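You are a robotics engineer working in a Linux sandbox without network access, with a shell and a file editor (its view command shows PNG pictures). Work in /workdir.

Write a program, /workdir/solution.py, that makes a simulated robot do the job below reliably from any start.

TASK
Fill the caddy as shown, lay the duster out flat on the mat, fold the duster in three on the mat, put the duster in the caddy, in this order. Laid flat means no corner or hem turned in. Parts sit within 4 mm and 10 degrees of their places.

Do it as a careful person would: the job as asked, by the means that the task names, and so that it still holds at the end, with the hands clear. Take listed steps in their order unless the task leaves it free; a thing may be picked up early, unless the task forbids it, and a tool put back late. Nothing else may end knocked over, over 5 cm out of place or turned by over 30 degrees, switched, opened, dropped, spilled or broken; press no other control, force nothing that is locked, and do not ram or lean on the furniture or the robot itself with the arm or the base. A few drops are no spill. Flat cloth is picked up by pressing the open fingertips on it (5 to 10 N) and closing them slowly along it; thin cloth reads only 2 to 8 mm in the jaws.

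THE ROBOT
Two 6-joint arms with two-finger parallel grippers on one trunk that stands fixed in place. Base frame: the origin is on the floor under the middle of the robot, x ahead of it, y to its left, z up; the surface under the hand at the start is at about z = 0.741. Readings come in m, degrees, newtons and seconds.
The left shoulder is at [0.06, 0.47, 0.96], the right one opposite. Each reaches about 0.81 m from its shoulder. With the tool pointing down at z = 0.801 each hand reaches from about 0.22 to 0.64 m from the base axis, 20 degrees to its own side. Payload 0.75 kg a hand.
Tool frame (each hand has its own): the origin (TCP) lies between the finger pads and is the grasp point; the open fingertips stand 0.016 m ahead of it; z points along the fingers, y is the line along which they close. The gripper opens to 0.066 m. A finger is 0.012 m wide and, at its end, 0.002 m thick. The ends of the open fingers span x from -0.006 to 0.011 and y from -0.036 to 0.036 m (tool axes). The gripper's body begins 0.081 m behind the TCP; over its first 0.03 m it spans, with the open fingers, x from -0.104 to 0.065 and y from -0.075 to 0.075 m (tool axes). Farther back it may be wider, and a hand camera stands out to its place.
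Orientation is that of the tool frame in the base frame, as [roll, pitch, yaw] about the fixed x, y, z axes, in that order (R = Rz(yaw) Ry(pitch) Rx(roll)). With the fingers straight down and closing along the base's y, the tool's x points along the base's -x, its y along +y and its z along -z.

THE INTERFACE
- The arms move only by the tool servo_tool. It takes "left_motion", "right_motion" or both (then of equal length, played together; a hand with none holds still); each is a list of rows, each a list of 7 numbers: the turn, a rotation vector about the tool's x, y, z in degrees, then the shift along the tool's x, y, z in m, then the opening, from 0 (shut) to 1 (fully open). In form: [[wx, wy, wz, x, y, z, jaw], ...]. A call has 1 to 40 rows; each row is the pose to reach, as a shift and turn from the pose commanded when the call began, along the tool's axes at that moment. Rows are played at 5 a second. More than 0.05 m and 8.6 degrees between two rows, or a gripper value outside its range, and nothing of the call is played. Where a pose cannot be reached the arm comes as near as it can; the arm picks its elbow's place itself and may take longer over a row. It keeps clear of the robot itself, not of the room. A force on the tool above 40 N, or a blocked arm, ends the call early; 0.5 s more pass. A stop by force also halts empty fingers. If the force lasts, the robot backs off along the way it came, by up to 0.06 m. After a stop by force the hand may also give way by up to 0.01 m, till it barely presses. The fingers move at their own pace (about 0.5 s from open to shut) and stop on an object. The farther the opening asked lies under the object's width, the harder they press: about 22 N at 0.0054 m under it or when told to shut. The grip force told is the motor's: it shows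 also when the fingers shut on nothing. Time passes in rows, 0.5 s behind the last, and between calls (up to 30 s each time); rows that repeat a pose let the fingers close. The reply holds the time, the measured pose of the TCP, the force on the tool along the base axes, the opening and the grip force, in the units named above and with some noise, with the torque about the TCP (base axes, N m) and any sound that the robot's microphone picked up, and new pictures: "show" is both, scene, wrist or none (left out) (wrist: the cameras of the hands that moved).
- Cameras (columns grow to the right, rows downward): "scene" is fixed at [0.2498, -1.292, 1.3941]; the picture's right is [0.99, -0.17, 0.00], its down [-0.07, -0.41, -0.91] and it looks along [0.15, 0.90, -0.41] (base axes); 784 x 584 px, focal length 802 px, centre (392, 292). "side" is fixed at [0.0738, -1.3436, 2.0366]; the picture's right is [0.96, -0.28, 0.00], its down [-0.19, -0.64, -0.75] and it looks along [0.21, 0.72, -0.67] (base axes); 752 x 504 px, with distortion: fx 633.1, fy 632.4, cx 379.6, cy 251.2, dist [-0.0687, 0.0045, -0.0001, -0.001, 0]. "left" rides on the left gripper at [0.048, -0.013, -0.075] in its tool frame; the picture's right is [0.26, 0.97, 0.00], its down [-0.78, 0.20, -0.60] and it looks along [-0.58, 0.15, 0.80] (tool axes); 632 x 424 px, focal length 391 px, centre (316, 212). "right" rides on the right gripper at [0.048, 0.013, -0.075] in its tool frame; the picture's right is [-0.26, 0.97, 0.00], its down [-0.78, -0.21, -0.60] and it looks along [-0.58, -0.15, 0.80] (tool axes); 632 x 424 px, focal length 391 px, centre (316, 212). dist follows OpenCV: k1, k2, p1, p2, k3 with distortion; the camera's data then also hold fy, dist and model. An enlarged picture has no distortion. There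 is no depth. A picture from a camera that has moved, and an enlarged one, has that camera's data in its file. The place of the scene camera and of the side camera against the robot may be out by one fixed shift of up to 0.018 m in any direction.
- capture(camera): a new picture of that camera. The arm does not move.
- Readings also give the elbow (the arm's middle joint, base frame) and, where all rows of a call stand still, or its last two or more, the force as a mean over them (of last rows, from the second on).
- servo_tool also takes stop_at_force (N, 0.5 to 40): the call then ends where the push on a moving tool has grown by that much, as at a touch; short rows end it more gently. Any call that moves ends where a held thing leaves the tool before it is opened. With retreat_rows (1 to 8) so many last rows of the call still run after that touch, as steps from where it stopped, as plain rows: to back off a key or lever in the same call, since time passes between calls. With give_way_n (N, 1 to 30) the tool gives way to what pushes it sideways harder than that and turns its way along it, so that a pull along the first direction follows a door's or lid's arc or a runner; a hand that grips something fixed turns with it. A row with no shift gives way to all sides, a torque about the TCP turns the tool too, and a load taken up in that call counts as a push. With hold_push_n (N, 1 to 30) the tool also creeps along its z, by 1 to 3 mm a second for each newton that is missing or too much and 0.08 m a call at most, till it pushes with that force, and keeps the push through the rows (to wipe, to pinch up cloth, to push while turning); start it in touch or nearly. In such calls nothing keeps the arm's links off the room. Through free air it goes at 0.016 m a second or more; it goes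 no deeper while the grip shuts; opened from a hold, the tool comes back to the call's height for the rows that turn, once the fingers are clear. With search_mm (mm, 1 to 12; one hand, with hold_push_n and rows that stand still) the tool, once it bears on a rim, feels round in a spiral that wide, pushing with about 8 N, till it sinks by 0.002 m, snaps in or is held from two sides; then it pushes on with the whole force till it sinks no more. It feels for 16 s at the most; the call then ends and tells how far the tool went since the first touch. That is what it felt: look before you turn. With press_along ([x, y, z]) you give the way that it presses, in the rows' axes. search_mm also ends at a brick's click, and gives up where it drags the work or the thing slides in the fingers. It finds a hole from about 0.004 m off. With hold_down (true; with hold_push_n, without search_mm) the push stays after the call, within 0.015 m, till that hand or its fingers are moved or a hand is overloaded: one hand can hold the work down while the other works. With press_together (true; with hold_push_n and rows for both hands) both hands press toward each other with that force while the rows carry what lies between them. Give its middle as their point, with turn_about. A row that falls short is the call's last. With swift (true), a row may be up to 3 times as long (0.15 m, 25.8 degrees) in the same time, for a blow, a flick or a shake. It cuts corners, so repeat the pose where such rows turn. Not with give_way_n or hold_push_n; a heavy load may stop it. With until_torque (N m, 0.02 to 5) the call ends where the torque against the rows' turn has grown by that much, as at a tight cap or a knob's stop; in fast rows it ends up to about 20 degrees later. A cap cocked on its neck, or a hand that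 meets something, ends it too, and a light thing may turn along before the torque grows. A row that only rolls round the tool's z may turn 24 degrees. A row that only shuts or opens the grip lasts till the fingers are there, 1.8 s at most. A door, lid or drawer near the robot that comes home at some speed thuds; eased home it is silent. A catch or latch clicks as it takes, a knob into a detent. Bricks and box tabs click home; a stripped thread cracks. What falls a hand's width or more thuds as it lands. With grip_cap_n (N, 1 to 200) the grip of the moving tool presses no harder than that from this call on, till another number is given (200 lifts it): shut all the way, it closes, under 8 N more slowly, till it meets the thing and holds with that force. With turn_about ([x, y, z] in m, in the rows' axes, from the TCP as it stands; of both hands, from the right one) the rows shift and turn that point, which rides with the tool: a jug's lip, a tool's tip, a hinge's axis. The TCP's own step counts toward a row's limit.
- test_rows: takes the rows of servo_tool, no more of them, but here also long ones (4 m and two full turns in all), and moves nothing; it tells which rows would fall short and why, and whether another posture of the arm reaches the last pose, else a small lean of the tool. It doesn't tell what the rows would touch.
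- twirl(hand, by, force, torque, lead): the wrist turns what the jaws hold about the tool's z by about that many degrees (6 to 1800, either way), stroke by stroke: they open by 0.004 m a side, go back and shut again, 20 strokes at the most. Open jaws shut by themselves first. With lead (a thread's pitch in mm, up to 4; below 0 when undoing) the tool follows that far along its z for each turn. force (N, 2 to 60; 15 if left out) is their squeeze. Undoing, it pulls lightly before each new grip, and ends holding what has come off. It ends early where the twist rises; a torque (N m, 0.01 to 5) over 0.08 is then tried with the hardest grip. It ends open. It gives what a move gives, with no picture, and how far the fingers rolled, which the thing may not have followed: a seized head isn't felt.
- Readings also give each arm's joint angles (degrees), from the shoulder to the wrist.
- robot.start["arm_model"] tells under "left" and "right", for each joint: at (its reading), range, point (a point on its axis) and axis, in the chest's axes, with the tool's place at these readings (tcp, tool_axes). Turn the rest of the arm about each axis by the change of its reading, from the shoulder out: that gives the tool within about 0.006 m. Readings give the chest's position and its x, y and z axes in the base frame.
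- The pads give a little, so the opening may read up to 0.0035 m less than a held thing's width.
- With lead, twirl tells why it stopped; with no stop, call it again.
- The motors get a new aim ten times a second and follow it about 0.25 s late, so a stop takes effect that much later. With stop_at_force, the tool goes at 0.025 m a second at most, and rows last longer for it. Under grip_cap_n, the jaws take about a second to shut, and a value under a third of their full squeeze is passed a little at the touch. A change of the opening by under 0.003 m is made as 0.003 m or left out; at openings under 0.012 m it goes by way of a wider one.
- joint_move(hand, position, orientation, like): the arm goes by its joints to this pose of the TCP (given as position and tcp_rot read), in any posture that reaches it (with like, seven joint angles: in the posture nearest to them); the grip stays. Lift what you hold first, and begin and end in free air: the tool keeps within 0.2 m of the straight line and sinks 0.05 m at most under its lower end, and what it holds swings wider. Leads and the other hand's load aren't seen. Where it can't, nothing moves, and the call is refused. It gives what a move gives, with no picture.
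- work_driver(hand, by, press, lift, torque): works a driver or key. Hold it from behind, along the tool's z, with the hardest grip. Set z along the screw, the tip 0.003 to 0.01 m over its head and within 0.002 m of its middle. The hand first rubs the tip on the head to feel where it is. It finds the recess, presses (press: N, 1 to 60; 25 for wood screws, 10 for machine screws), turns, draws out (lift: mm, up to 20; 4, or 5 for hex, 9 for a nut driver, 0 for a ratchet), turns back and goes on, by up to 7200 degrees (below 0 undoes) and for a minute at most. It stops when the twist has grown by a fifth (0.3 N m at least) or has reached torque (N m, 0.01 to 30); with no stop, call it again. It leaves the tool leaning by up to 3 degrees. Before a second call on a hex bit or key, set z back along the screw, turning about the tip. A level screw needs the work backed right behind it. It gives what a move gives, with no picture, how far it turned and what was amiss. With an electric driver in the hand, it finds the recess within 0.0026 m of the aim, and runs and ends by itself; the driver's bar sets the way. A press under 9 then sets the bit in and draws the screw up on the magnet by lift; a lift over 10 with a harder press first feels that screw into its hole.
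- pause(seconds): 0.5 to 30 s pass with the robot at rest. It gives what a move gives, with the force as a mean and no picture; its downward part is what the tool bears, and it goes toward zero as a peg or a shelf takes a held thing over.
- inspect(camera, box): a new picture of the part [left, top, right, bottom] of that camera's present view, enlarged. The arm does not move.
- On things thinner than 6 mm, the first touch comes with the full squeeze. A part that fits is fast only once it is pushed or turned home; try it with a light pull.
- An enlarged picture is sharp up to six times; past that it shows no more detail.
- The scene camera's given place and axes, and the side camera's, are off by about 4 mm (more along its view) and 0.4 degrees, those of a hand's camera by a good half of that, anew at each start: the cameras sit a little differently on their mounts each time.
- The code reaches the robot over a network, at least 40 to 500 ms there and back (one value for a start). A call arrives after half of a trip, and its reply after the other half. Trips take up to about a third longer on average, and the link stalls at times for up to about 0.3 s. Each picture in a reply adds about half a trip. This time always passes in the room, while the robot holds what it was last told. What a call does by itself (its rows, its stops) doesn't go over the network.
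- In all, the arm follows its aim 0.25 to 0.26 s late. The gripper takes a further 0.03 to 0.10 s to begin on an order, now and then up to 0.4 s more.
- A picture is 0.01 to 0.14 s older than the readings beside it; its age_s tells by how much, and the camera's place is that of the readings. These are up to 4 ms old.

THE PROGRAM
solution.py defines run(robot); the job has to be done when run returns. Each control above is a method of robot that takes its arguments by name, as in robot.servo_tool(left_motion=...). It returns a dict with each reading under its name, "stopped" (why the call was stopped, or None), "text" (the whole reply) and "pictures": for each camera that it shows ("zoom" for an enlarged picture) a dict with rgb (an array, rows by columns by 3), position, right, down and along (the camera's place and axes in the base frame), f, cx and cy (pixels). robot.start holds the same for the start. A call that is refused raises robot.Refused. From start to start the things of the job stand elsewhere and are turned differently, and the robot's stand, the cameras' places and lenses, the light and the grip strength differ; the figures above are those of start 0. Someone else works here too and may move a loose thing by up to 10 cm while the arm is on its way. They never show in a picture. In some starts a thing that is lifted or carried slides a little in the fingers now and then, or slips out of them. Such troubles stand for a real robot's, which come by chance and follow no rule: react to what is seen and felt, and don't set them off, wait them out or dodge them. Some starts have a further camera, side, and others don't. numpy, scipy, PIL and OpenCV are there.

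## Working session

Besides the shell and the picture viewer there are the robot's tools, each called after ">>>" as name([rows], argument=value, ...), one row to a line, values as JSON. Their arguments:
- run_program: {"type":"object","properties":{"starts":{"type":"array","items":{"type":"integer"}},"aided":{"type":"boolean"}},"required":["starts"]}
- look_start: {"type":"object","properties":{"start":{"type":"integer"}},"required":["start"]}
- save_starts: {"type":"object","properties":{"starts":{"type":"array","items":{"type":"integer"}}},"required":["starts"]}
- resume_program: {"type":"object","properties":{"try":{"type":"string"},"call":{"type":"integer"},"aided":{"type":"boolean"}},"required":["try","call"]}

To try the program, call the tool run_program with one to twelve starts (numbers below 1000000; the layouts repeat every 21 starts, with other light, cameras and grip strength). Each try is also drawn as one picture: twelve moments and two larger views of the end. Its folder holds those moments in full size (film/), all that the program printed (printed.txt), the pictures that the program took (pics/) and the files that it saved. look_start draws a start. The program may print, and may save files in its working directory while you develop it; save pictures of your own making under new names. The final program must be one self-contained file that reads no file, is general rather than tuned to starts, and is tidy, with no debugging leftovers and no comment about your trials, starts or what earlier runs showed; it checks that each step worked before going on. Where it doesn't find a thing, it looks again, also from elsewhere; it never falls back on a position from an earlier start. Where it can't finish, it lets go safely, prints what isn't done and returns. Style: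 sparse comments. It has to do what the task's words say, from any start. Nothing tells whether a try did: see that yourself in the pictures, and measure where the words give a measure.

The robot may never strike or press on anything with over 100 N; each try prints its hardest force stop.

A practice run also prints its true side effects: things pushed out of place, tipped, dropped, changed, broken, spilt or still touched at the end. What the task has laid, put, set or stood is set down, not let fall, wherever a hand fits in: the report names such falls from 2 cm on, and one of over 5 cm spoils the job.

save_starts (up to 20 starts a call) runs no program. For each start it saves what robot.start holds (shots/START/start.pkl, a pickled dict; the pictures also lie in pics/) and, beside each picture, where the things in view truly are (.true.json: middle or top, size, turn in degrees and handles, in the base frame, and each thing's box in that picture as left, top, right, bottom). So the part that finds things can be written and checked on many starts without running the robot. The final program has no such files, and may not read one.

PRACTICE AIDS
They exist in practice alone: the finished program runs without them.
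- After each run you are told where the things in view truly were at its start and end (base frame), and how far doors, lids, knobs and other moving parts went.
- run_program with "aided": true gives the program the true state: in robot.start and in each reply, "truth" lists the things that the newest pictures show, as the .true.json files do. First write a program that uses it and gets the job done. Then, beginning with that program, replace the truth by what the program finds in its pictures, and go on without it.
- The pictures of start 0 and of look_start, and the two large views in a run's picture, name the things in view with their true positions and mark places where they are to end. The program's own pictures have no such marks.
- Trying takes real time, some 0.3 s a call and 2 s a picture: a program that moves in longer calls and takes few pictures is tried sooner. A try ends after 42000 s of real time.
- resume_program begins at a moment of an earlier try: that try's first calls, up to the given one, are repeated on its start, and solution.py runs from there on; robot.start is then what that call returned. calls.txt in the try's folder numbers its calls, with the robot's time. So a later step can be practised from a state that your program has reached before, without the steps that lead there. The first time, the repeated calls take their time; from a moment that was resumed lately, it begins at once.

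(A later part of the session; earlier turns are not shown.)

View /tmp/a.png

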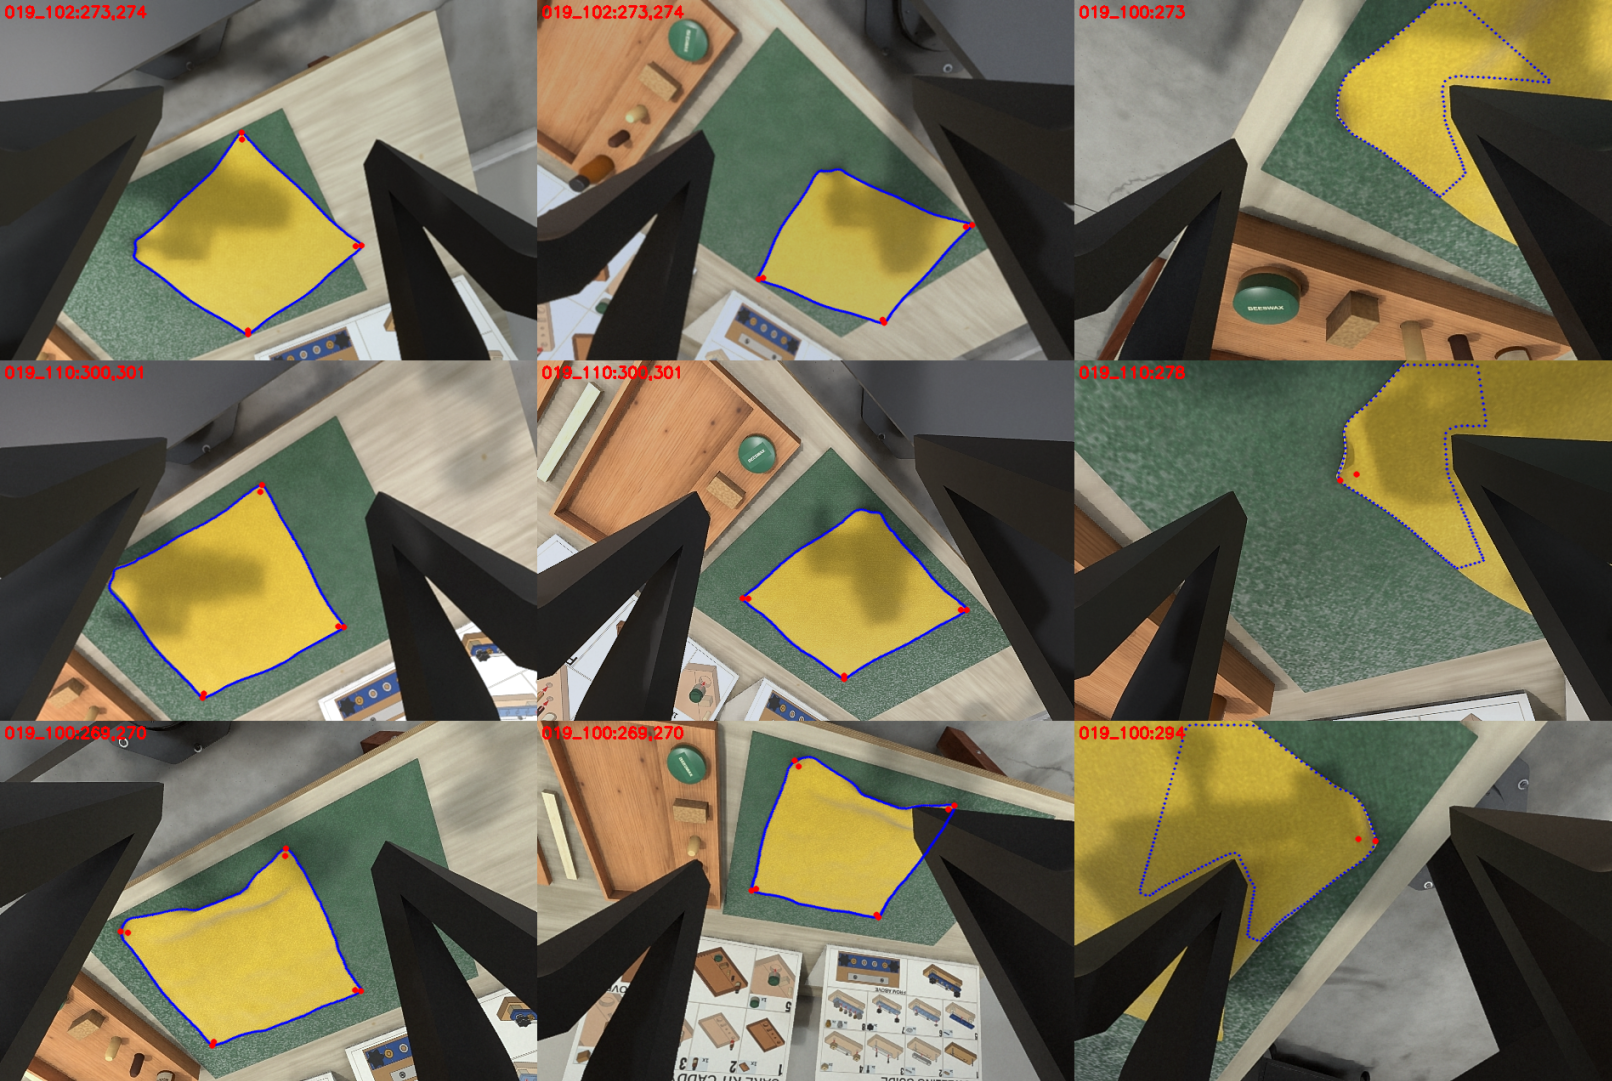

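```bash
cd /workdir && wc -l src/*.py && cat src/a_core.py src/b_bench.py
```

```text
  412 src/a_core.py
  253 src/b_bench.py
  233 src/c_sight.py
  501 src/d_parts.py
  393 src/e_cloth.py
   20 src/f_run.py
 1812 total
"""Fill the care kit caddy, then spread, fold and stow the duster."""
import re
from contextlib import suppress
from functools import lru_cache
from itertools import islice, product

import cv2
import numpy as np
from scipy import ndimage
from scipy.spatial import cKDTree
from scipy.spatial.transform import Rotation

BENCH = 0.740
MAT_TOP = BENCH + 0.003
BENCH_RGB = np.array([180.0, 170.0, 150.0])
MAT_RGB = np.array([80.0, 105.0, 85.0])
MAT_HALF = np.array([0.1847, 0.2497])
OPENING = 0.066
TIP = np.array([0.0035, 0.0, 0.016])
WRIST = 0.200
EASY_REACH = 0.562
FULL_REACH = 0.588
UP = np.array([0.0, 0.0, 1.0])
JOINTS = [0, 1, 3, 4, 5, 6]
# How far each joint gives per N m.
GIVE = np.radians([0.17, 0.17, 0.09, 0.43, 0.27, 0.54])


class Failed(Exception):
    """A step could not be done."""


class Mishap(Failed):
    """A step went wrong, and is worth another try."""


def unit(v):
    v = np.asarray(v, float)
    return v / (np.linalg.norm(v, axis=-1, keepdims=True) + 1e-12)


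def norm(v):
    return float(np.linalg.norm(v))


def turn(vector):
    return cv2.Rodrigues(np.asarray(vector, float))[0]


def turn_of(matrix):
    return Rotation.from_matrix(matrix).as_rotvec()


def heading(degrees):
    return np.array([np.cos(np.radians(degrees)), np.sin(np.radians(degrees))])


def bearing(v):
    return float(np.degrees(np.arctan2(v[1], v[0])))


def wrap(degrees, period=360.0):
    return (degrees + period / 2) % period - period / 2


def at(xy, z):
    return np.array([xy[0], xy[1], z], float)


def planar(degrees):
    c, s = heading(degrees)
    return np.array([[c, -s], [s, c]])


def tool(facing, lean=0.0, toward=None):
    """Fingers down, closing across `facing`, along which the camera looks; they lean that way, or `toward`."""
    toward = facing if toward is None else toward
    return Rotation.from_euler("ZYZ", [toward, -lean, facing - toward], degrees=True).as_matrix() @ np.diag([-1.0, 1.0, -1.0])


class Arm:
    """One arm: its readings, what it was told, and the corrections that give its true pose."""

    def __init__(self, name, start):
        model = start["arm_model"][name]
        chest = np.array(start["chest position"])
        self.name = name
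        self.side = 1.0 if name == "left" else -1.0
        self.zero = np.radians(model["at"])[JOINTS]
        self.limits = np.radians(np.array(model["range"])[JOINTS] + [1, -1]).T
        self.limits[0, 2] = np.radians(16)
        self.points = np.array(model["point"])[JOINTS] + chest
        self.axes = unit(np.array(model["axis"])[JOINTS])
        self.home = np.array(model["tcp"]) + chest, Rotation.from_matrix(np.array(model["tool_axes"]).T).as_matrix()
        self.shoulder = self.points[1]
        self.offset = np.zeros(6)
        self.mount = np.zeros(6)
        self.read(start)
        self.jaw = 1.0
        # Per joint: the error of `told` and the friction against its usual size, with their covariance.
        self.play = np.tile([0.0, 1.0], (6, 1))
        self.doubt = np.tile(np.diag([0.0, 0.3 ** 2]), (6, 1, 1))
        self.resync()
        picture = start["pictures"][name]
        p, R = self.reading
        self.eye = R.T @ (picture["position"] - p), R.T @ axes_of(picture)

    def chain(self, q):
        R, t = np.eye(3), np.zeros(3)
        axes, points = [], []
        for axis, point, angle in zip(self.axes, self.points, q - self.zero):
            axes.append(R @ axis)
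            points.append(R @ point + t)
            step = turn(axis * angle)
            t = t + R @ (point - step @ point)
            R = R @ step
        return R @ self.home[0] + t, R @ self.home[1], np.array(axes), np.array(points)

    def forward(self, q):
        return self.chain(q)[:2]

    def jacobian(self, q):
        p, _, axes, points = self.chain(q)
        return np.vstack([np.cross(axes, p - points).T, axes.T])

    def inverse(self, p, R, q):
        q = np.array(q, float)
        for _ in range(40):
            p1, R1, axes, points = self.chain(q)
            error = np.r_[p - p1, turn_of(R @ R1.T)]
            if np.abs(error).max() < 2e-6:
                break
            J = np.vstack([np.cross(axes, p1 - points).T, axes.T])
            step = np.linalg.solve(J.T @ J + 1e-6 * np.eye(6), J.T @ error)
            q += step * min(1.0, 0.4 / np.abs(step).max())
            q[2] = max(q[2], np.radians(18))
        return q

    def read(self, reply):
        get = lambda key: np.array(reply[f"{self.name}_{key}"], float)
        self.reading = get("position"), Rotation.from_euler("xyz", get("tcp_rot"), degrees=True).as_matrix()
        self.q = self.inverse(*self.reading, np.radians(get("joint angles"))[JOINTS])
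        self.gap = float(get("finger_gap"))
        self.squeeze = float(get("gripper_force"))
        self.force = np.array(reply.get(f"{self.name}_mean force", get("wrist_force")), float)

    def resync(self):
        """Take the present pose as the commanded one, as the robot does after a stop."""
        self.told = self.reading
        self.aim_q = self.q.copy()
        self.slip = np.zeros(6)
        self.play[:, 0] = 0
        self.doubt[:, 0, :] = self.doubt[:, :, 0] = 0
        self.doubt[:, 0, 0] = np.radians(0.6) ** 2

    def drag(self, q):
        """The usual sag and friction of the joints, as angles."""
        p, R = self.forward(q)
        lever = max(norm((p - 0.12 * R[:, 2] - self.shoulder)[:2]), 0.3) - 0.35
        return np.radians([0, -4.2 * lever, 0, 0, 0, 0]), np.radians([0.14, 0.75 + 2.2 * lever, 0.45, 0.25, 0.35, 0.15])

    def learn(self):
        """Update the friction model from where a move through free air has ended."""
        sag, friction = self.drag(self.q)
        lag = self.inverse(*self.told, self.q) - self.q - sag
        for j in np.flatnonzero(np.abs(self.slip) > 0.99):
            h = np.array([1.0, self.slip[j] * friction[j]])
            P = self.doubt[j] + np.diag([np.radians(0.12) ** 2, 0.03 ** 2])
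            gain = P @ h / (h @ P @ h + np.radians(0.2) ** 2)
            self.play[j] += gain * np.clip(lag[j] - h @ self.play[j], -0.025, 0.025)
            self.doubt[j] = P - np.outer(gain, h @ P)
        self.play[:, 1] = np.clip(self.play[:, 1], 0.3, 2.2)

    @property
    def pose(self):
        return self.forward(self.q + self.offset)

    @property
    def aim(self):
        return self.forward(self.aim_q + self.offset)

    def within_limits(self, p, R):
        q = self.inverse(p, R, self.zero) - self.offset
        return np.abs(q - q.clip(*self.limits)).max() == 0

    def facing(self, xy):
        return bearing(np.asarray(xy)[:2] - self.shoulder[:2])

    def stretch(self, p, R):
        return norm(p - WRIST * R[:, 2] - self.shoulder)

    def lean_for(self, tips, facing, toward=None, least=0.0, most=38.0):
        """The smallest lean with which the fingertips reach all these points with ease, or just."""
        for lean in np.arange(least, most + 0.1, 1.0):
            R = tool(facing, lean, toward)
            stretch = max(self.stretch(tip - R @ TIP, R) for tip in tips)
            if stretch <= EASY_REACH + (FULL_REACH - EASY_REACH) * min(lean / 38, 1) ** 2:
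                return float(lean)
        return None

    def path(self, *stops, speed=0.18, spin=33.0, rows=None, rest=0):
        """Rows (place, axes, jaw) from the present aim through the stops; None keeps a value."""
        p0, R0 = self.aim
        jaw0, out = self.jaw, []
        for stop in stops:
            p, R, jaw = (tuple(stop) + (None, None))[:3]
            p = p0 if p is None else np.asarray(p, float)
            R = R0 if R is None else R
            jaw = jaw0 if jaw is None else jaw
            swing = self.swing(p0, R0, p, R)
            n = rows or int(np.ceil(max(1, 5 * norm(p - p0) / speed, 5 * swing[0] / spin)))
            for t in np.arange(1, n + 1) / n:
                out.append((p0 + (p - p0) * t, swing[1](t), jaw0 + (jaw - jaw0) * t))
            p0, R0, jaw0 = p, R, jaw
        return out + out[-1:] * rest

    def swing(self, p0, R0, p1, R1):
        """Angle and course of a turn that keeps the wrist's roll off its end stops."""
        f0, f1 = (bearing([R[1, 1], -R[0, 1]]) for R in (R0, R1))
        a0, a1 = self.facing(p0), self.facing(p1)
        yaw = np.radians(wrap(f1 - a1) - wrap(f0 - a0) + wrap(a1 - a0))
        rest = turn_of(R0.T @ turn(-yaw * UP) @ R1)
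        return np.degrees(np.hypot(yaw, norm(rest))), lambda t: turn(t * yaw * UP) @ R0 @ turn(t * rest)

    def commands(self, path, push=None):
        """Commanded poses for a path of true poses, with sag and friction made up for."""
        aim, slip, out = self.aim_q, self.slip, []
        for p, R, jaw in path:
            q = self.inverse(p, R, aim + self.offset) - self.offset
            if norm(self.forward(q + self.offset)[0] - p) > 0.004 or np.abs(q - aim).max() > 1.0:
                raise Mishap(f"the {self.name} hand cannot reach {p.round(2)}")
            sag, friction = self.drag(q)
            slip = np.clip(slip + 3.0 * (q - aim) / friction, -1, 1)
            aim, told = q, q + sag + self.play[:, 0] + slip * friction * self.play[:, 1]
            if push:
                told = told + GIVE * (self.jacobian(q)[:3].T @ (-push * UP))
            out.append((self.forward(told.clip(*self.limits)), jaw, aim, slip))
        return out


def room(one, other):
    """The space left between two hands at these poses."""
    balls = np.array([[0.0, 0.0, -0.01], [-0.02, 0.0, -0.11], [0.0, 0.0, -0.19]])
    radii = np.array([0.03, 0.082, 0.06])
    a, b = (pose[0] + balls @ pose[1].T for pose in (one, other))
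    return float((np.linalg.norm(a[:, None] - b, axis=-1) - radii[:, None] - radii).min())


def axes_of(picture):
    return np.array([picture["right"], picture["down"], picture["along"]], float).T


def rough_gain(rgb):
    """Gains that give the pale parts of a picture the bench's share of red."""
    pixels = cv2.blur(np.asarray(rgb, np.float32), (5, 5))[::3, ::3].reshape(-1, 3)
    pale = pixels[(pixels.min(1) > 0.6 * np.percentile(pixels[:, 1], 90)) & (pixels.max(1) < 1.45 * pixels.min(1))]
    red = np.median(pale[:, 0] / pale[:, 1]) if len(pale) > 300 else BENCH_RGB[0] / BENCH_RGB[1]
    return np.array([BENCH_RGB[0] / BENCH_RGB[1] / red, 1.0, 1.0])


class View:
    """A picture with the corrected place of its camera."""

    def __init__(self, picture, gain, arm=None, shift=None):
        self.gain = np.float32(gain)
        self.rgb = np.asarray(picture["rgb"], np.float32) * self.gain
        self.f = np.array([picture["f"], picture.get("fy", picture["f"])], float)
        self.centre = np.array([picture["cx"], picture["cy"]], float) - 0.5
        if picture.get("dist") is not None:
            K = np.array([[self.f[0], 0, self.centre[0]], [0, self.f[1], self.centre[1]], [0, 0, 1]])
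            self.rgb = cv2.undistort(self.rgb, K, np.array(picture["dist"], float))
        self.given = np.array(picture["position"], float), axes_of(picture)
        self.c, self.C = self.given
        self.arm = arm.name if arm else None
        if arm:
            self.q, self.gap = arm.q.copy(), arm.gap
            self.read = arm.forward(self.q)
            self.correct(arm, arm.offset, arm.mount)
        elif shift is not None:
            self.move(shift)

    def correct(self, arm, offset, mount):
        p, R = self.tool = arm.forward(self.q + offset)
        swing = R @ self.read[1].T
        self.C = swing @ self.given[1] @ turn(mount[:3])
        self.c = p + swing @ (self.given[0] - self.read[0] + self.given[1] @ mount[3:])

    def move(self, shift):
        self.C, self.c = self.given[1] @ turn(shift[:3]), self.given[0] + shift[3:]

    def project(self, points):
        local = (np.asarray(points, float) - self.c) @ self.C
        return local[..., :2] / np.maximum(local[..., 2:], 1e-4) * self.f + self.centre

    def rays(self, pixels):
        flat = (np.asarray(pixels, float) - self.centre) / self.f
        return np.concatenate([flat, np.ones(flat.shape[:-1] + (1,))], -1) @ self.C.T

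    def onto(self, pixels, z):
        rays = self.rays(pixels)
        return self.c + rays * ((z - self.c[2]) / np.minimum(rays[..., 2:], -1e-3))

    def inside(self, pixels, margin=0):
        h, w = self.rgb.shape[:2]
        u, v = pixels[..., 0], pixels[..., 1]
        return (u >= margin) & (u <= w - 1 - margin) & (v >= margin) & (v <= h - 1 - margin)

    def sample(self, image, points, outside=0):
        """The image's values at a grid of points in the room."""
        uv = np.clip(self.project(points), -1e4, 1e4).astype(np.float32)
        return cv2.remap(image, uv[..., 0], uv[..., 1], cv2.INTER_LINEAR, borderValue=outside)


class Rig:
    """The robot, moved and seen in true coordinates."""

    def __init__(self, robot):
        self.robot = robot
        self.left, self.right = self.arms = [Arm(name, robot.start) for name in ("left", "right")]
        self.fixed = {name: np.zeros(6) for name in ("scene", "side") if name in robot.start["pictures"]}
        self.gain = {name: rough_gain(picture["rgb"]) for name, picture in robot.start["pictures"].items()}
        self.stopped = None

    def view(self, name, picture):
        if name in self.fixed:
            return View(picture, self.gain[name], shift=self.fixed[name])
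        return View(picture, self.gain[name], getattr(self, name))

    def look(self, name):
        return self.view(name, self.robot.capture(camera=name)["pictures"][name])

    def play(self, paths, push=None, touch=False):
        """Play {arm: rows}; returns False if the robot stopped early."""
        n = max(len(path) for path in paths.values())
        paths = {arm: path + path[-1:] * (n - len(path)) for arm, path in paths.items()}
        free = push is None and not touch
        push = push or {}
        rooms = [room(*poses) for poses in zip(*(paths.get(arm, [arm.aim] * n) for arm in self.arms))]
        if min(rooms) < min(0, room(self.left.aim, self.right.aim) - 0.005):
            raise Mishap("the hands would meet")
        for _ in range(3):
            if self.send(self.subdivide({arm: arm.commands(path, push.get(arm)) for arm, path in paths.items()})):
                for arm in paths if free else ():
                    arm.learn()
                return True
            # With a straight elbow, friction alone can read as an overload: go on more slowly.
            if not (free and "limit" in self.stopped and any(arm.q[2] < np.radians(60) for arm in paths)):
                break
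            done = np.argmin(sum(np.array([norm(row[0] - arm.pose[0]) + 0.1 * norm(row[1] - arm.pose[1]) for row in path])
                                 for arm, path in paths.items()))
            paths = {arm: arm.path(*path[done:], rows=2) for arm, path in paths.items()}
        return False

    def send(self, plans):
        for first in range(0, len(next(iter(plans.values()))), 40):
            motions = {}
            for arm, plan in plans.items():
                p0, R0 = arm.told
                motions[arm.name + "_motion"] = [
                    np.r_[np.degrees(turn_of(R0.T @ R)), R0.T @ (p - p0), np.clip(jaw, 0, 1)].tolist()
                    for (p, R), jaw, _, _ in plan[first:first + 40]]
            try:
                reply = self.robot.servo_tool(**motions)
            except self.robot.Refused as refusal:
                raise Mishap(f"a move was refused: {refusal}") from None
            for arm in self.arms:
                arm.read(reply)
            # A row that falls short ends the call and stays the commanded one.
            short = re.search(r"out of reach.*?row (\d+)", reply["text"])
            for arm, plan in plans.items():
                arm.told, arm.jaw, arm.aim_q, arm.slip = plan[first:first + (int(short[1]) if short else 40)][-1]
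                if reply["stopped"]:
                    arm.resync()
            self.stopped = reply["stopped"] or (short and short[0])
            if short: say('SHORT', reply["text"][short.start() - 11:].split('\n')[0])  #D
            if self.stopped:
                return False
        return True

    @staticmethod
    def subdivide(plans):
        """Split the rows that are too long for the robot."""
        out = {arm: [] for arm in plans}
        last = {arm: arm.told for arm in plans}
        for step in zip(*plans.values()):
            moves = [(row[0][0] - last[arm][0], turn_of(last[arm][1].T @ row[0][1])) for arm, row in zip(plans, step)]
            n = int(np.ceil(max(max(norm(d) / 0.048, np.degrees(norm(w)) / 8.3, 1) for d, w in moves)))
            for arm, row, (d, w) in zip(plans, step, moves):
                p, R = last[arm]
                out[arm] += [((p + d * k / n, R @ turn(w * k / n)),) + row[1:] for k in range(1, n + 1)]
                last[arm] = row[0]
        return out

    def move(self, arm, *stops, **options):
        return self.play({arm: arm.path(*stops, **options)})

    def settle(self, *arms, within=0.0015, tries=3):
        """Nudge the joints till the tools are where they were aimed."""
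        for _ in range(tries):
            plans = {}
            for arm in arms:
                if norm(arm.pose[0] - arm.aim[0]) > within:
                    error, told = arm.aim_q - arm.q, arm.inverse(*arm.told, arm.q)
                    slip = np.where(np.abs(error) > np.radians(0.12), np.sign(error), arm.slip)
                    told = told + error + 0.8 * (slip - arm.slip) * arm.drag(arm.q)[1] * arm.play[:, 1]
                    plans[arm] = [(arm.forward(told.clip(*arm.limits)), arm.jaw, arm.aim_q, slip)]
            if not plans or not self.send(self.subdivide(plans)):
                return
            for arm in plans:
                arm.learn()


def blurred(rgb, sigma=1.0):
    return cv2.GaussianBlur(rgb.astype(np.float32), (0, 0), sigma)


def tidy(mask, close=0, open_=0):
    mask = mask.astype(np.uint8)
    for size, how in ((close, cv2.MORPH_CLOSE), (open_, cv2.MORPH_OPEN)):
        if size:
            mask = cv2.morphologyEx(mask, how, cv2.getStructuringElement(cv2.MORPH_ELLIPSE, (size, size)))
    return mask > 0


def largest(mask):
    labels, count = ndimage.label(mask)
    return labels == 1 + np.bincount(labels.ravel())[1:].argmax() if count else mask


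def is_green(image, least=0.035):
    r, g, b = np.moveaxis(image, -1, 0)
    return (g - r > least * (g + r + 10)) & (g > 0.88 * b) & (g > 30)


def grid(centre, half, step, z):
    """Points of a level grid; rows run along x, columns along y."""
    xs, ys = (centre[i] + np.arange(-half[i], half[i] + step / 2, step) for i in (0, 1))
    x, y = np.meshgrid(xs, ys, indexing="ij")
    return np.stack([x, y, np.full_like(x, z)], -1)


def rectangles(votes, points, half, yaws):
    """For each yaw, the most votes that a rectangle covers on a grid, and its x, y and yaw there."""
    step = points[1, 0, 0] - points[0, 0, 0]
    for yaw in yaws:
        local = grid((0, 0), [np.ceil(norm(half) / step) * step] * 2, step, 0)[..., :2] @ planar(yaw)
        kernel = (np.abs(local) <= half).all(-1).astype(np.float32)
        score = cv2.filter2D(np.float32(votes), -1, kernel / kernel.sum(), borderType=cv2.BORDER_CONSTANT)
        index = np.unravel_index(score.argmax(), score.shape)
        yield score[index], np.r_[points[index][:2], yaw]


def rough_mat(views):
    """Where a rectangle of the mat's size covers most green: x, y, yaw."""
    step = 0.005
    points = grid((0.5, 0.0), (0.45, 0.7), step, MAT_TOP)
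    votes = np.zeros(points.shape[:2], np.float32)
    for view in views:
        image = blurred(view.rgb, 2.0)
        green = is_green(image, 0.015)
        pale = (image[..., 0] > image[..., 1]) & (image[..., 0] > 90)
        votes += view.sample(green.astype(np.float32) - pale, points)
    cover, place = max(rectangles(votes, points, MAT_HALF, range(-20, 21, 4)), key=lambda fit: fit[0])
    return place if cover > 0.3 else None


def mat_border(view):
    """Pixels where the mat meets the bare bench, and pixels just outside them."""
    image = blurred(view.rgb)
    green = tidy(is_green(blurred(view.rgb, 1.5)), 5, 5)
    labels, count = ndimage.label(green)
    sizes = np.bincount(labels.ravel())
    green &= sizes[labels] > 0.3 * sizes[1:].max(initial=0)
    outlines = cv2.findContours(green.astype(np.uint8), cv2.RETR_EXTERNAL, cv2.CHAIN_APPROX_NONE)[0]
    if not outlines:
        return np.zeros((0, 2)), np.zeros((0, 2))
    pixels = np.vstack([outline[::5, 0] for outline in outlines])
    pixels = pixels[view.inside(pixels, 8)]
    dv, du = np.gradient(blurred(green, 4.0))
    normals = -unit(np.c_[du[pixels[:, 1], pixels[:, 0]], dv[pixels[:, 1], pixels[:, 0]]])
    steps = np.arange(-6, 6.1, 0.25)
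    line = pixels[:, None] + normals[:, None] * steps[:, None]
    profile = values(image, line)
    inner, outer = profile[:, :8].mean(1), profile[:, -8:].mean(1)
    bare = (outer[:, 0] > 1.3 * inner[:, 0]) & (outer[:, 2] > 0.62 * outer[:, 0]) & (outer[:, 1] > 0.8 * outer[:, 0])
    peak = np.gradient(profile[..., 0], axis=1)[:, 6:-6].argmax(1) + 6
    edge = pixels + normals * steps[peak, None]
    return edge[bare], (edge + 3 * normals)[bare]


def values(image, pixels):
    where = [pixels[..., 1], pixels[..., 0]]
    if image.ndim == 2:
        return ndimage.map_coordinates(image, where, order=1, mode="nearest")
    return np.stack([values(image[..., k], pixels) for k in range(image.shape[2])], -1)


class Fingertips:
    """The edges of the open fingertips in a hand's pictures; they tell how its camera sits."""

    # In the tool's axes, y from the pad outward: the finger on the camera's side, and the other.
    OUTLINES = np.array([[[13.45, 7.2, -4], [8.9, 0.05, 16], [-1.65, 0, 16], [-3.75, 0, -9]],
                         [[13.0, 7.3, -4], [8.55, 0.1, 16], [-1.8, 0.1, 16], [-7.0, 0.1, -9]]]) / 1000

    def __init__(self, arm, views):
        self.eye, self.view = arm.eye, views[0]
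        near = np.sign(arm.eye[0][1])
        self.corners = (self.OUTLINES + [0, OPENING / 2, 0]) * np.array([[[1, near, 1]], [[1, -near, 1]]])
        image = blurred(np.mean([view.rgb.mean(-1) for view in views], 0), 0.8)
        shade = np.log(image + 15)
        shifts = np.stack(np.meshgrid(*[np.arange(-45, 46, 1.5)] * 2), -1).reshape(-1, 1, 1, 2)
        steps = np.arange(-6, 6.01, 0.2)
        self.pixels = []
        for start, along, out in zip(*self.edges(np.zeros(6))):
            out = out[:, None] * np.sign(((start - start.mean(0) + along / 2) * out).sum(-1))[:, None, None]
            pixels = start[:, None] + along[:, None] * np.linspace(0.15, 0.85, 10)[:, None]
            contrast = values(shade, pixels + shifts + 3 * out) - values(shade, pixels + shifts - 3 * out)
            pixels = pixels + shifts[np.clip(contrast, -0.5, 0.5).sum((1, 2)).argmax()]
            profile = values(image, pixels[:, :, None] + out[:, :, None] * steps[:, None])
            peak = ndimage.gaussian_filter1d(profile, 4, order=1).argmax(-1)
            self.pixels.append(pixels + out * steps[peak, None])

    def edges(self, mount):
        c, C = self.eye
        local = (self.corners - c - C @ mount[3:]) @ C @ turn(mount[:3])
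        uv = local[..., :2] / local[..., 2:] * self.view.f + self.view.centre
        along = np.diff(uv, axis=1)
        return uv[:, :-1], along, unit(along[..., ::-1] * [1, -1])

    def misses(self, mount):
        start, _, out = self.edges(mount)
        return ((np.array(self.pixels) - start[:, :, None]) * out[:, :, None]).sum(-1).ravel()


class Survey:
    """Fits the mat's place, the joints' offsets and the cameras' mounts to the mat's border."""

    def __init__(self, rig, mat):
        self.rig, self.mat, self.sights, self.tips = rig, np.array(mat, float), [], []

    def add(self, view, source):
        edge, outer = mat_border(view)
        if len(edge) >= 15:
            self.sights.append((view, source, edge, outer))

    def sides(self, view, edge, outer):
        local = lambda pixels: (view.onto(pixels, MAT_TOP)[:, :2] - self.mat[:2]) @ planar(self.mat[2])
        here = local(edge)
        outward = local(outer) - here
        beyond = np.abs(here) - MAT_HALF
        cost = np.abs(beyond) + np.maximum(beyond[:, ::-1], 0) + 0.1 * (unit(outward) * np.sign(here) < 0.5)
        axis = cost.argmin(1)
        rows = np.arange(len(axis))
        keep = cost[rows, axis] < 0.08
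        return axis[keep], np.sign(here[rows, axis])[keep], edge[keep]

    def solve(self, scales=(15.0, 4.0, 1.0)):
        rig = self.rig
        names = list(rig.fixed)
        start = np.r_[self.mat[:2], np.radians(self.mat[2]),
                      np.ravel([np.r_[arm.offset, arm.mount] for arm in rig.arms]),
                      np.ravel([rig.fixed[name] for name in names]), np.zeros(6 * len(self.sights))]
        spread = np.r_[1, 1, 1, np.tile(np.r_[np.radians([1.2, 0.8, 0.9, 3, 1.5, 2.5]), [0.003] * 3, 0.0015, 0.0015, 0.003], 2),
                       np.tile([0.006] * 3 + [0.012] * 3, len(names))]
        first = len(spread)
        spread = np.r_[spread, np.full(6 * len(self.sights), np.radians(0.1))]
        prior = np.r_[start[:3], np.zeros(len(start) - 3)]

        def columns(i):
            source = self.sights[i][1]
            if source in names:
                return np.r_[0:3, 27 + 6 * names.index(source) + np.arange(6)]
            return np.r_[0:3, 3 + 12 * rig.arms.index(source) + np.arange(12), first + 6 * i + np.arange(6)]

        def misses(i, x, match=None):
            view, source = self.sights[i][:2]
            if source in names:
                view.move(x[3:])
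            else:
                view.correct(source, x[3:9] + x[15:], x[9:15])
            if match is None:
                return None
            axis, sign, edge = match
            points = view.onto(edge, MAT_TOP)
            local = (points[:, :2] - x[:2]) @ planar(np.degrees(x[2]))
            return (local[np.arange(len(axis)), axis] * sign - MAT_HALF[axis]) * 390 / np.linalg.norm(points - view.c, axis=1)

        def pull(own, misses, scale):
            r = misses(x[own])
            J = np.stack([misses(x[own] + 1e-5 * e) - r for e in np.eye(len(own))], 1) / 1e-5
            weight = 0.1 / scale ** 2 / (1 + (r / scale) ** 2)
            H[np.ix_(own, own)] += J.T @ (J * weight[:, None])
            g[own] += J.T @ (r * weight)

        x = start
        for scale in np.repeat(scales, 4):
            H, g = np.diag(spread ** -2.0), (x - prior) / spread ** 2
            self.mat = np.r_[x[:2], np.degrees(x[2])]
            for i, (view, _, edge, outer) in enumerate(self.sights):
                own = columns(i)
                misses(i, x[own])
                match = self.sides(view, edge, outer)
                pull(own, lambda y: misses(i, y, match), scale)
            for k, tips in enumerate(self.tips):
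                pull(9 + 12 * k + np.arange(6), tips.misses, 0.6 * scale)
            x = x - np.linalg.solve(H, g)
        self.mat = np.r_[x[:2], np.degrees(x[2])]
        for k, arm in enumerate(rig.arms):
            arm.offset, arm.mount = x[3 + 12 * k:9 + 12 * k], x[9 + 12 * k:15 + 12 * k]
        for k, name in enumerate(names):
            rig.fixed[name] = x[27 + 6 * k:33 + 6 * k]


def eye_pose(arm, eye, facing, lean, bank=0.0):
    """The tool's pose that puts the hand's camera at `eye`."""
    R = tool(facing, lean) @ turn([np.radians(bank), 0, 0])
    return np.asarray(eye, float) - R @ arm.eye[0], R


def find_mat(rig):
    views = {name: rig.view(name, picture) for name, picture in rig.robot.start["pictures"].items()}
    stations = [(0.30, 0.20, -10), (0.25, 0.40, -40)]
    while (mat := rough_mat(views.values())) is None:
        if not stations:
            raise Failed("the mat was not found")
        x, y, facing = stations.pop(0)
        rig.play({arm: arm.path(eye_pose(arm, [x, arm.side * y, 1.2], arm.side * facing, -5), rest=1) for arm in rig.arms})
        views = {name: rig.look(name) for name in views}
    return views, mat


def survey_bench(rig):
    """The mat's place, and what each hand saw while the arms and cameras were calibrated on it."""
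    views, mat = find_mat(rig)
    survey = Survey(rig, mat)
    for name, view in views.items():
        survey.add(view, name if name in rig.fixed else getattr(rig, name))
    # Camera's place from the mat's near edge and from its middle line, height, facing, lean.
    stations = [(0.04, 0.19, 0.40, 0, -18), (0.20, 0.33, 0.33, -65, -14), (0.00, 0.16, 0.24, -45, 2),
                (0.13, 0.15, 0.20, 75, -5), (0.12, 0.30, 0.20, -5, 8), (-0.01, 0.34, 0.30, -30, -10)]
    seen = {arm: [] for arm in rig.arms}
    for dx, dy, height, facing, lean in stations:
        paths = {}
        for arm in rig.arms:
            eye = np.array([mat[0] - MAT_HALF[0] + dx, mat[1] + arm.side * dy, BENCH + height + 0.04])
            p, R = eye_pose(arm, eye, arm.side * facing, lean)
            while arm.stretch(p, R) > 0.55:
                p[:2] += 0.01 * unit(arm.shoulder[:2] - p[:2])
            paths[arm] = arm.path((p, R), rest=1)
        rig.play(paths)
        for arm in rig.arms:
            seen[arm].append(rig.look(arm.name))
            survey.add(seen[arm][-1], arm)
    survey.tips = [Fingertips(arm, seen[arm]) for arm in rig.arms]
    survey.solve()
    cloth = grid(survey.mat, MAT_HALF - 0.02, 0.01, MAT_TOP)
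    for arm in rig.arms:
        colours = np.vstack([view.sample(blurred(view.rgb, 2), cloth).reshape(-1, 3) for view in seen[arm] + [views[arm.name]]])
        balance = np.float32(MAT_RGB / np.median(colours[is_green(colours, 0.06)], 0))
        for view in seen[arm]:
            view.rgb, view.gain = view.rgb * balance, view.gain * balance
        rig.gain[arm.name] = seen[arm][0].gain
    return survey.mat, seen
```

```bash
cd /workdir && cat src/c_sight.py
```

```text
# Each material from shade to light, with the camera balanced on the mat.
PALETTE = {
    "bench": [(70, 64, 49), (130, 122, 103), (182, 173, 151), (235, 225, 200)],
    "mat": [(30, 42, 32), (60, 80, 65), (80, 105, 85), (115, 137, 119), (160, 178, 160)],
    "grey": [(8, 8, 8), (66, 67, 69), (150, 151, 150), (280, 280, 275)],
    "duster": [(60, 48, 14), (140, 118, 44), (199, 172, 60), (245, 215, 85), (200, 176, 88), (150, 129, 66)],
    "lid": [(26, 50, 37), (50, 84, 66), (67, 119, 93), (105, 160, 132), (94, 132, 114), (42, 68, 56)],
    "amber": [(45, 21, 6), (105, 58, 22), (140, 90, 55)],
    "dark": [(28, 19, 14), (54, 38, 29), (99, 74, 64), (135, 107, 97)],
    "tan": [(70, 51, 30), (124, 94, 60), (186, 148, 101), (290, 250, 178), (223, 190, 130), (160, 129, 80), (105, 80, 44)],
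    "caddy": [(50, 31, 18), (115, 79, 50), (198, 143, 98), (260, 190, 133)],
}
# The corners of a finger in the tool's axes, y from the pad outward.
FINGER = np.array([[x, y, z] for xs, ys, z in (((-3, 10), (-1, 3), 17), ((-8, 15), (-1, 10), -4), ((-22, 24), (-1, 36), -60))
                   for x in xs for y in ys]) / 1000


def tint(rgb):
    r, g, b = np.moveaxis(np.log(np.asarray(rgb, np.float32) + 8), -1, 0)
    return np.stack([r - g, 0.8 * (b - g), 0.3 * g], -1)


@lru_cache(4)
def colour_table(gain):
    """For every colour of a camera, how likely each material is; bright colours clip."""
    levels = np.arange(2, 256, 4)
    colours = tint(np.stack(np.meshgrid(levels, levels, levels, indexing="ij"), -1).reshape(-1, 3) * gain)
    weights = []
    for shades in map(np.array, PALETTE.values()):
        shades = np.vstack([np.geomspace(a, b, 10) for a, b in zip(shades, shades[1:])])
        distance = cKDTree(tint(np.minimum(shades, 254 * np.array(gain)))).query(colours)[0]
        weights.append((1 + (distance / 0.05) ** 2) ** -2.0)
    return dict(zip(PALETTE, np.float32(weights / (np.sum(weights, 0) + 0.01))))


def pick_up(image, pixels):
    pixels = np.clip(pixels, -1e4, 1e4).astype(np.float32)
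    return cv2.remap(image, pixels[..., 0], pixels[..., 1], cv2.INTER_LINEAR)


class Sight:
    """A hand's view, sorted by material."""

    def __init__(self, view):
        self.view = view
        self.image = blurred(view.rgb, 0.7)
        index = np.clip(blurred(view.rgb, 1.0) / view.gain / 4, 0, 63).astype(np.int32)
        self.index = index @ np.array([4096, 64, 1], np.int32)
        self.shade = np.log(self.image + 20)
        self.free = np.zeros(self.index.shape, np.float32)
        self.free[4:-4, 4:-4] = 1
        p, R = view.tool
        for side in (1, -1):
            self.hide(p + (FINGER + [0, view.gap / 2, 0]) * [1, side, 1] @ R.T)

    def hide(self, points):
        pixels = np.clip(self.view.project(points), -5e3, 5e3)
        cv2.fillConvexPoly(self.free, cv2.convexHull(pixels.round().astype(np.int32)), 0)

    def share(self, *materials):
        table = colour_table(tuple(self.view.gain))
        return sum(table[name] for name in materials)[self.index]

    def silhouette(self, points, count=48):
        """Points round the outline of a convex solid, and its outward normals in the picture."""
        pixels = self.view.project(points)
        hull = cv2.convexHull(pixels.astype(np.float32), returnPoints=False)[:, 0]
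        hull = np.r_[hull, hull[0]]
        steps = np.diff(pixels[hull], axis=0)
        way = np.r_[0, np.cumsum(np.linalg.norm(steps, axis=1))]
        t = (np.arange(count) + 0.5) / count * way[-1]
        rim = np.stack([np.interp(t, way, points[hull, k]) for k in range(3)], 1)
        return rim, unit(steps[np.clip(np.searchsorted(way, t) - 1, 0, len(steps) - 1)][:, ::-1] * [1, -1])

    def edges(self, rim, normals, shifts, reach, share=None):
        """For each shift of the rim: how much of it shows as an edge, and how much of it is in view."""
        pixels = self.view.project(rim + shifts[:, None])
        inner, outer = pixels - reach * normals, pixels + reach * normals
        free = pick_up(self.free, inner) * pick_up(self.free, outer)
        step = np.tanh(np.linalg.norm(pick_up(self.shade, inner) - pick_up(self.shade, outer), axis=-1) / 0.45)
        if share is not None:
            inner, outer = pick_up(share, inner - normals), pick_up(share, outer + normals)
            step = 0.5 * (step * (0.3 + 0.7 * inner) + inner - 1.6 * outer)
        return (step * free).mean(1), free.mean(1)


def drum(radius, *heights, centre=(0, 0)):
    return np.array([at(centre + radius * heading(a), z) for z in heights for a in range(0, 360, 10)])


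def slab(half, *heights, centre=(0, 0)):
    return np.array([at(np.add(centre, np.multiply(half, s)), z) for z in heights for s in ((1, 1), (-1, 1), (-1, -1), (1, -1))])


def placed(points, place):
    """Points of a thing that is at x, y, z with a yaw."""
    return points @ turn(np.radians(place[3]) * UP).T + place[:3]


def refine(score, place, passes):
    """Grid search about a place; each pass gives the span and step of the shift, then of the yaw."""
    best = 0.0
    for span, step, swing, tick in passes:
        shifts = grid((0, 0), (span, span), step, 0).reshape(-1, 3)
        yaws = place[3] + np.arange(-swing, swing + tick / 2, tick)
        scores = np.array([score(np.r_[place[:3], yaw], shifts, step) for yaw in yaws])
        k, i = np.unravel_index(scores.argmax(), scores.shape)
        best, place = float(scores[k, i]), np.r_[place[:3] + shifts[i], yaws[k]]
    return best, place


def reach_for(sight, place, step):
    return max(1.3, 1.2 * step * sight.view.f[0] / norm(place[:3] - sight.view.c))


class Part:
    """A part of the kit, standing or fallen: its size, its looks as convex pieces, and its socket in the caddy."""

    def __init__(self, name, pieces, socket=(0, 0), upright=None):
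        self.name, self.pieces, self.socket, self.upright = name, pieces, np.array(socket), upright or self
        self.solid = np.vstack([points for points, _ in pieces])
        self.half, self.height = np.abs(self.solid[:, :2]).max(0), self.solid[:, 2].max()
        self.round = abs(self.half[0] - self.half[1]) < 0.001 and not upright
        self.grip = max(self.height / 2, 0.012) if upright else GRIP
        # How far either way its yaw has to be searched.
        self.swing = 0 if self.round else 180 if self.upright.round else 90
        self.fallen = [] if upright else [self.on_its_side(yaw) for yaw in ((0,) if self.round else (0, 90))]

    @property
    def waist(self):
        return min(GRIP, self.height - 0.008)

    def on_its_side(self, yaw):
        """The part lying with its top along x and its waist over the origin."""
        axes = turn([0, np.pi / 2, 0]) @ turn(np.radians(yaw) * UP)
        shift = np.array([-self.waist, 0, self.half[yaw // 90]])
        return Part(self.name, [(points @ axes.T + shift, materials) for points, materials in self.pieces], upright=self)

    def scorer(self, sights, level=None):
        """Tells how well the part shows at a place; of one that is sunk in at a level, only the top counts."""
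        pieces = self.pieces[-1:] if level else self.pieces
        shares = [[sight.share(*materials) for _, materials in pieces] for sight in sights]

        def score(place, shifts, step):
            found = seen = 0
            for sight, maps in zip(sights, shares):
                for (points, _), share in zip(pieces, maps):
                    rim, normals = sight.silhouette(np.maximum(placed(points, place), [-9, -9, level or 0]))
                    shown, free = sight.edges(rim, normals, shifts, reach_for(sight, place, step), share)
                    found, seen = found + shown, seen + free
            return found / (seen + 0.2 * len(pieces))
        return score

    def candidates(self, sights, centre, half, z, count):
        """Places where the part's colours fill its volume."""
        step = 0.003
        points = grid(centre, half, step, z)
        fill, pieces = 1.0, self.pieces if self.fallen else self.pieces[:1]
        for solid, materials in pieces:
            found, seen = 0, 1
            for sight in sights:
                share = sight.share(*materials) * sight.free
                for height in np.linspace(solid[:, 2].min(), solid[:, 2].max(), 4):
                    found = found + sight.view.sample(share, points + height * UP)
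                    seen = seen + sight.view.sample(sight.free, points + height * UP)
            fill = fill * blurred(found / seen, 0.5 * self.half[1] / step) ** (1 / len(pieces))
        peaks = (fill == ndimage.maximum_filter(fill, 7)) & (fill > 0.15)
        return [np.r_[p, 180] for p in points[peaks][np.argsort(-fill[peaks])[:count]]]

    def find(self, sights, centre, half, z):
        """The best place for the part within a patch of the bench, and how well it fits there."""
        score = self.scorer(sights)
        passes = [(0.012, 0.002, self.swing, 10), (0.003, 0.0006, min(self.swing, 10), 2), (0.0008, 0.0002, min(self.swing, 2), 0.5)]
        rough = [refine(score, place, passes[:1]) for place in self.candidates(sights, centre, half, z, 8)]
        fits = [refine(score, place, passes[1:]) for _, place in sorted(rough, key=lambda fit: -fit[0])[:3]]
        return max(fits, key=lambda fit: fit[0], default=(0.0, None))


GRIP = 0.030
PLAY = 0.0004
STICK = np.vstack([drum(0.008, 0.0, 0.046), drum(0.0056, 0.05)])
# In the leaflet's order.
PARTS = [
    Part("oil bottle", [(drum(0.015, 0.0, 0.056), ("amber", "caddy")), (drum(0.010, 0.071, 0.083), ("grey",))], (0.118, 0.068)),
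    Part("dark stick", [(STICK, ("dark",))], (0.054, 0.068)),
    Part("pale stick", [(STICK, ("tan",))], (0.004, 0.068)),
    Part("cork block", [(slab((0.022, 0.012), 0.0, 0.036), ("tan",))], (-0.052, 0.068)),
    Part("beeswax tin", [(drum(0.023, 0.023, 0.034), ("lid",))], (-0.120, 0.068)),
]
CADDY_HALF = np.array([0.163, 0.102])
CADDY_TOP = BENCH + 0.030
TRAY_FLOOR = BENCH + 0.006
TRAY, TRAY_HALF = np.array([0.0, -0.032]), np.array([0.156, 0.063])


def caddy_rims():
    """Points on the edges of the caddy's top, and the way across each."""
    loops = [slab(CADDY_HALF, 0), slab(TRAY_HALF, 0, centre=TRAY)]
    for part in PARTS:
        loops.append(drum(part.half[0] + PLAY, 0, centre=part.socket) if part.round else slab(part.half[::-1] + PLAY, 0, centre=part.socket))
    points, across = [], []
    for loop in loops:
        for a, b in zip(loop, np.roll(loop, -1, 0)):
            count = 1 if len(loop) > 4 else int(np.clip(norm(b - a) / 0.004, 5, 30))
            points += [a + (b - a) * (k + 0.5) / count for k in range(count)]
            across += [np.cross(unit(b - a), UP)] * count
    return np.array(points), np.array(across)


def caddy_scorer(sights):
    points, across = caddy_rims()

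    def score(place, shifts, step):
        found = seen = 0
        rim, along = placed(points, place), placed(points + 0.001 * np.cross(across, UP), place)
        for sight in sights:
            normals = unit(sight.view.project(along) - sight.view.project(rim))[:, ::-1] * [1, -1]
            shown, free = sight.edges(rim, normals, shifts, reach_for(sight, place, step))
            found, seen = found + shown, seen + free
        return found / (seen + 0.05)
    return score


def fit_caddy(sights, centre, half):
    step = 0.005
    points = grid(centre, np.add(half, 0.25), step, CADDY_TOP)
    votes = sum(sight.view.sample((sight.share("caddy") - 0.4) * sight.free, points) for sight in sights)
    score, fits = caddy_scorer(sights), []
    for _, (x, y, yaw) in sorted(rectangles(votes, points, CADDY_HALF, range(-60, 61, 5)), key=lambda fit: -fit[0])[:3]:
        fits.append(refine(score, np.r_[x, y, CADDY_TOP, yaw], [(0.03, 0.003, 3, 1.5), (0.004, 0.001, 1.5, 0.5), (0.001, 0.00025, 0.4, 0.1)]))
    return max(fits, key=lambda fit: fit[0])
```

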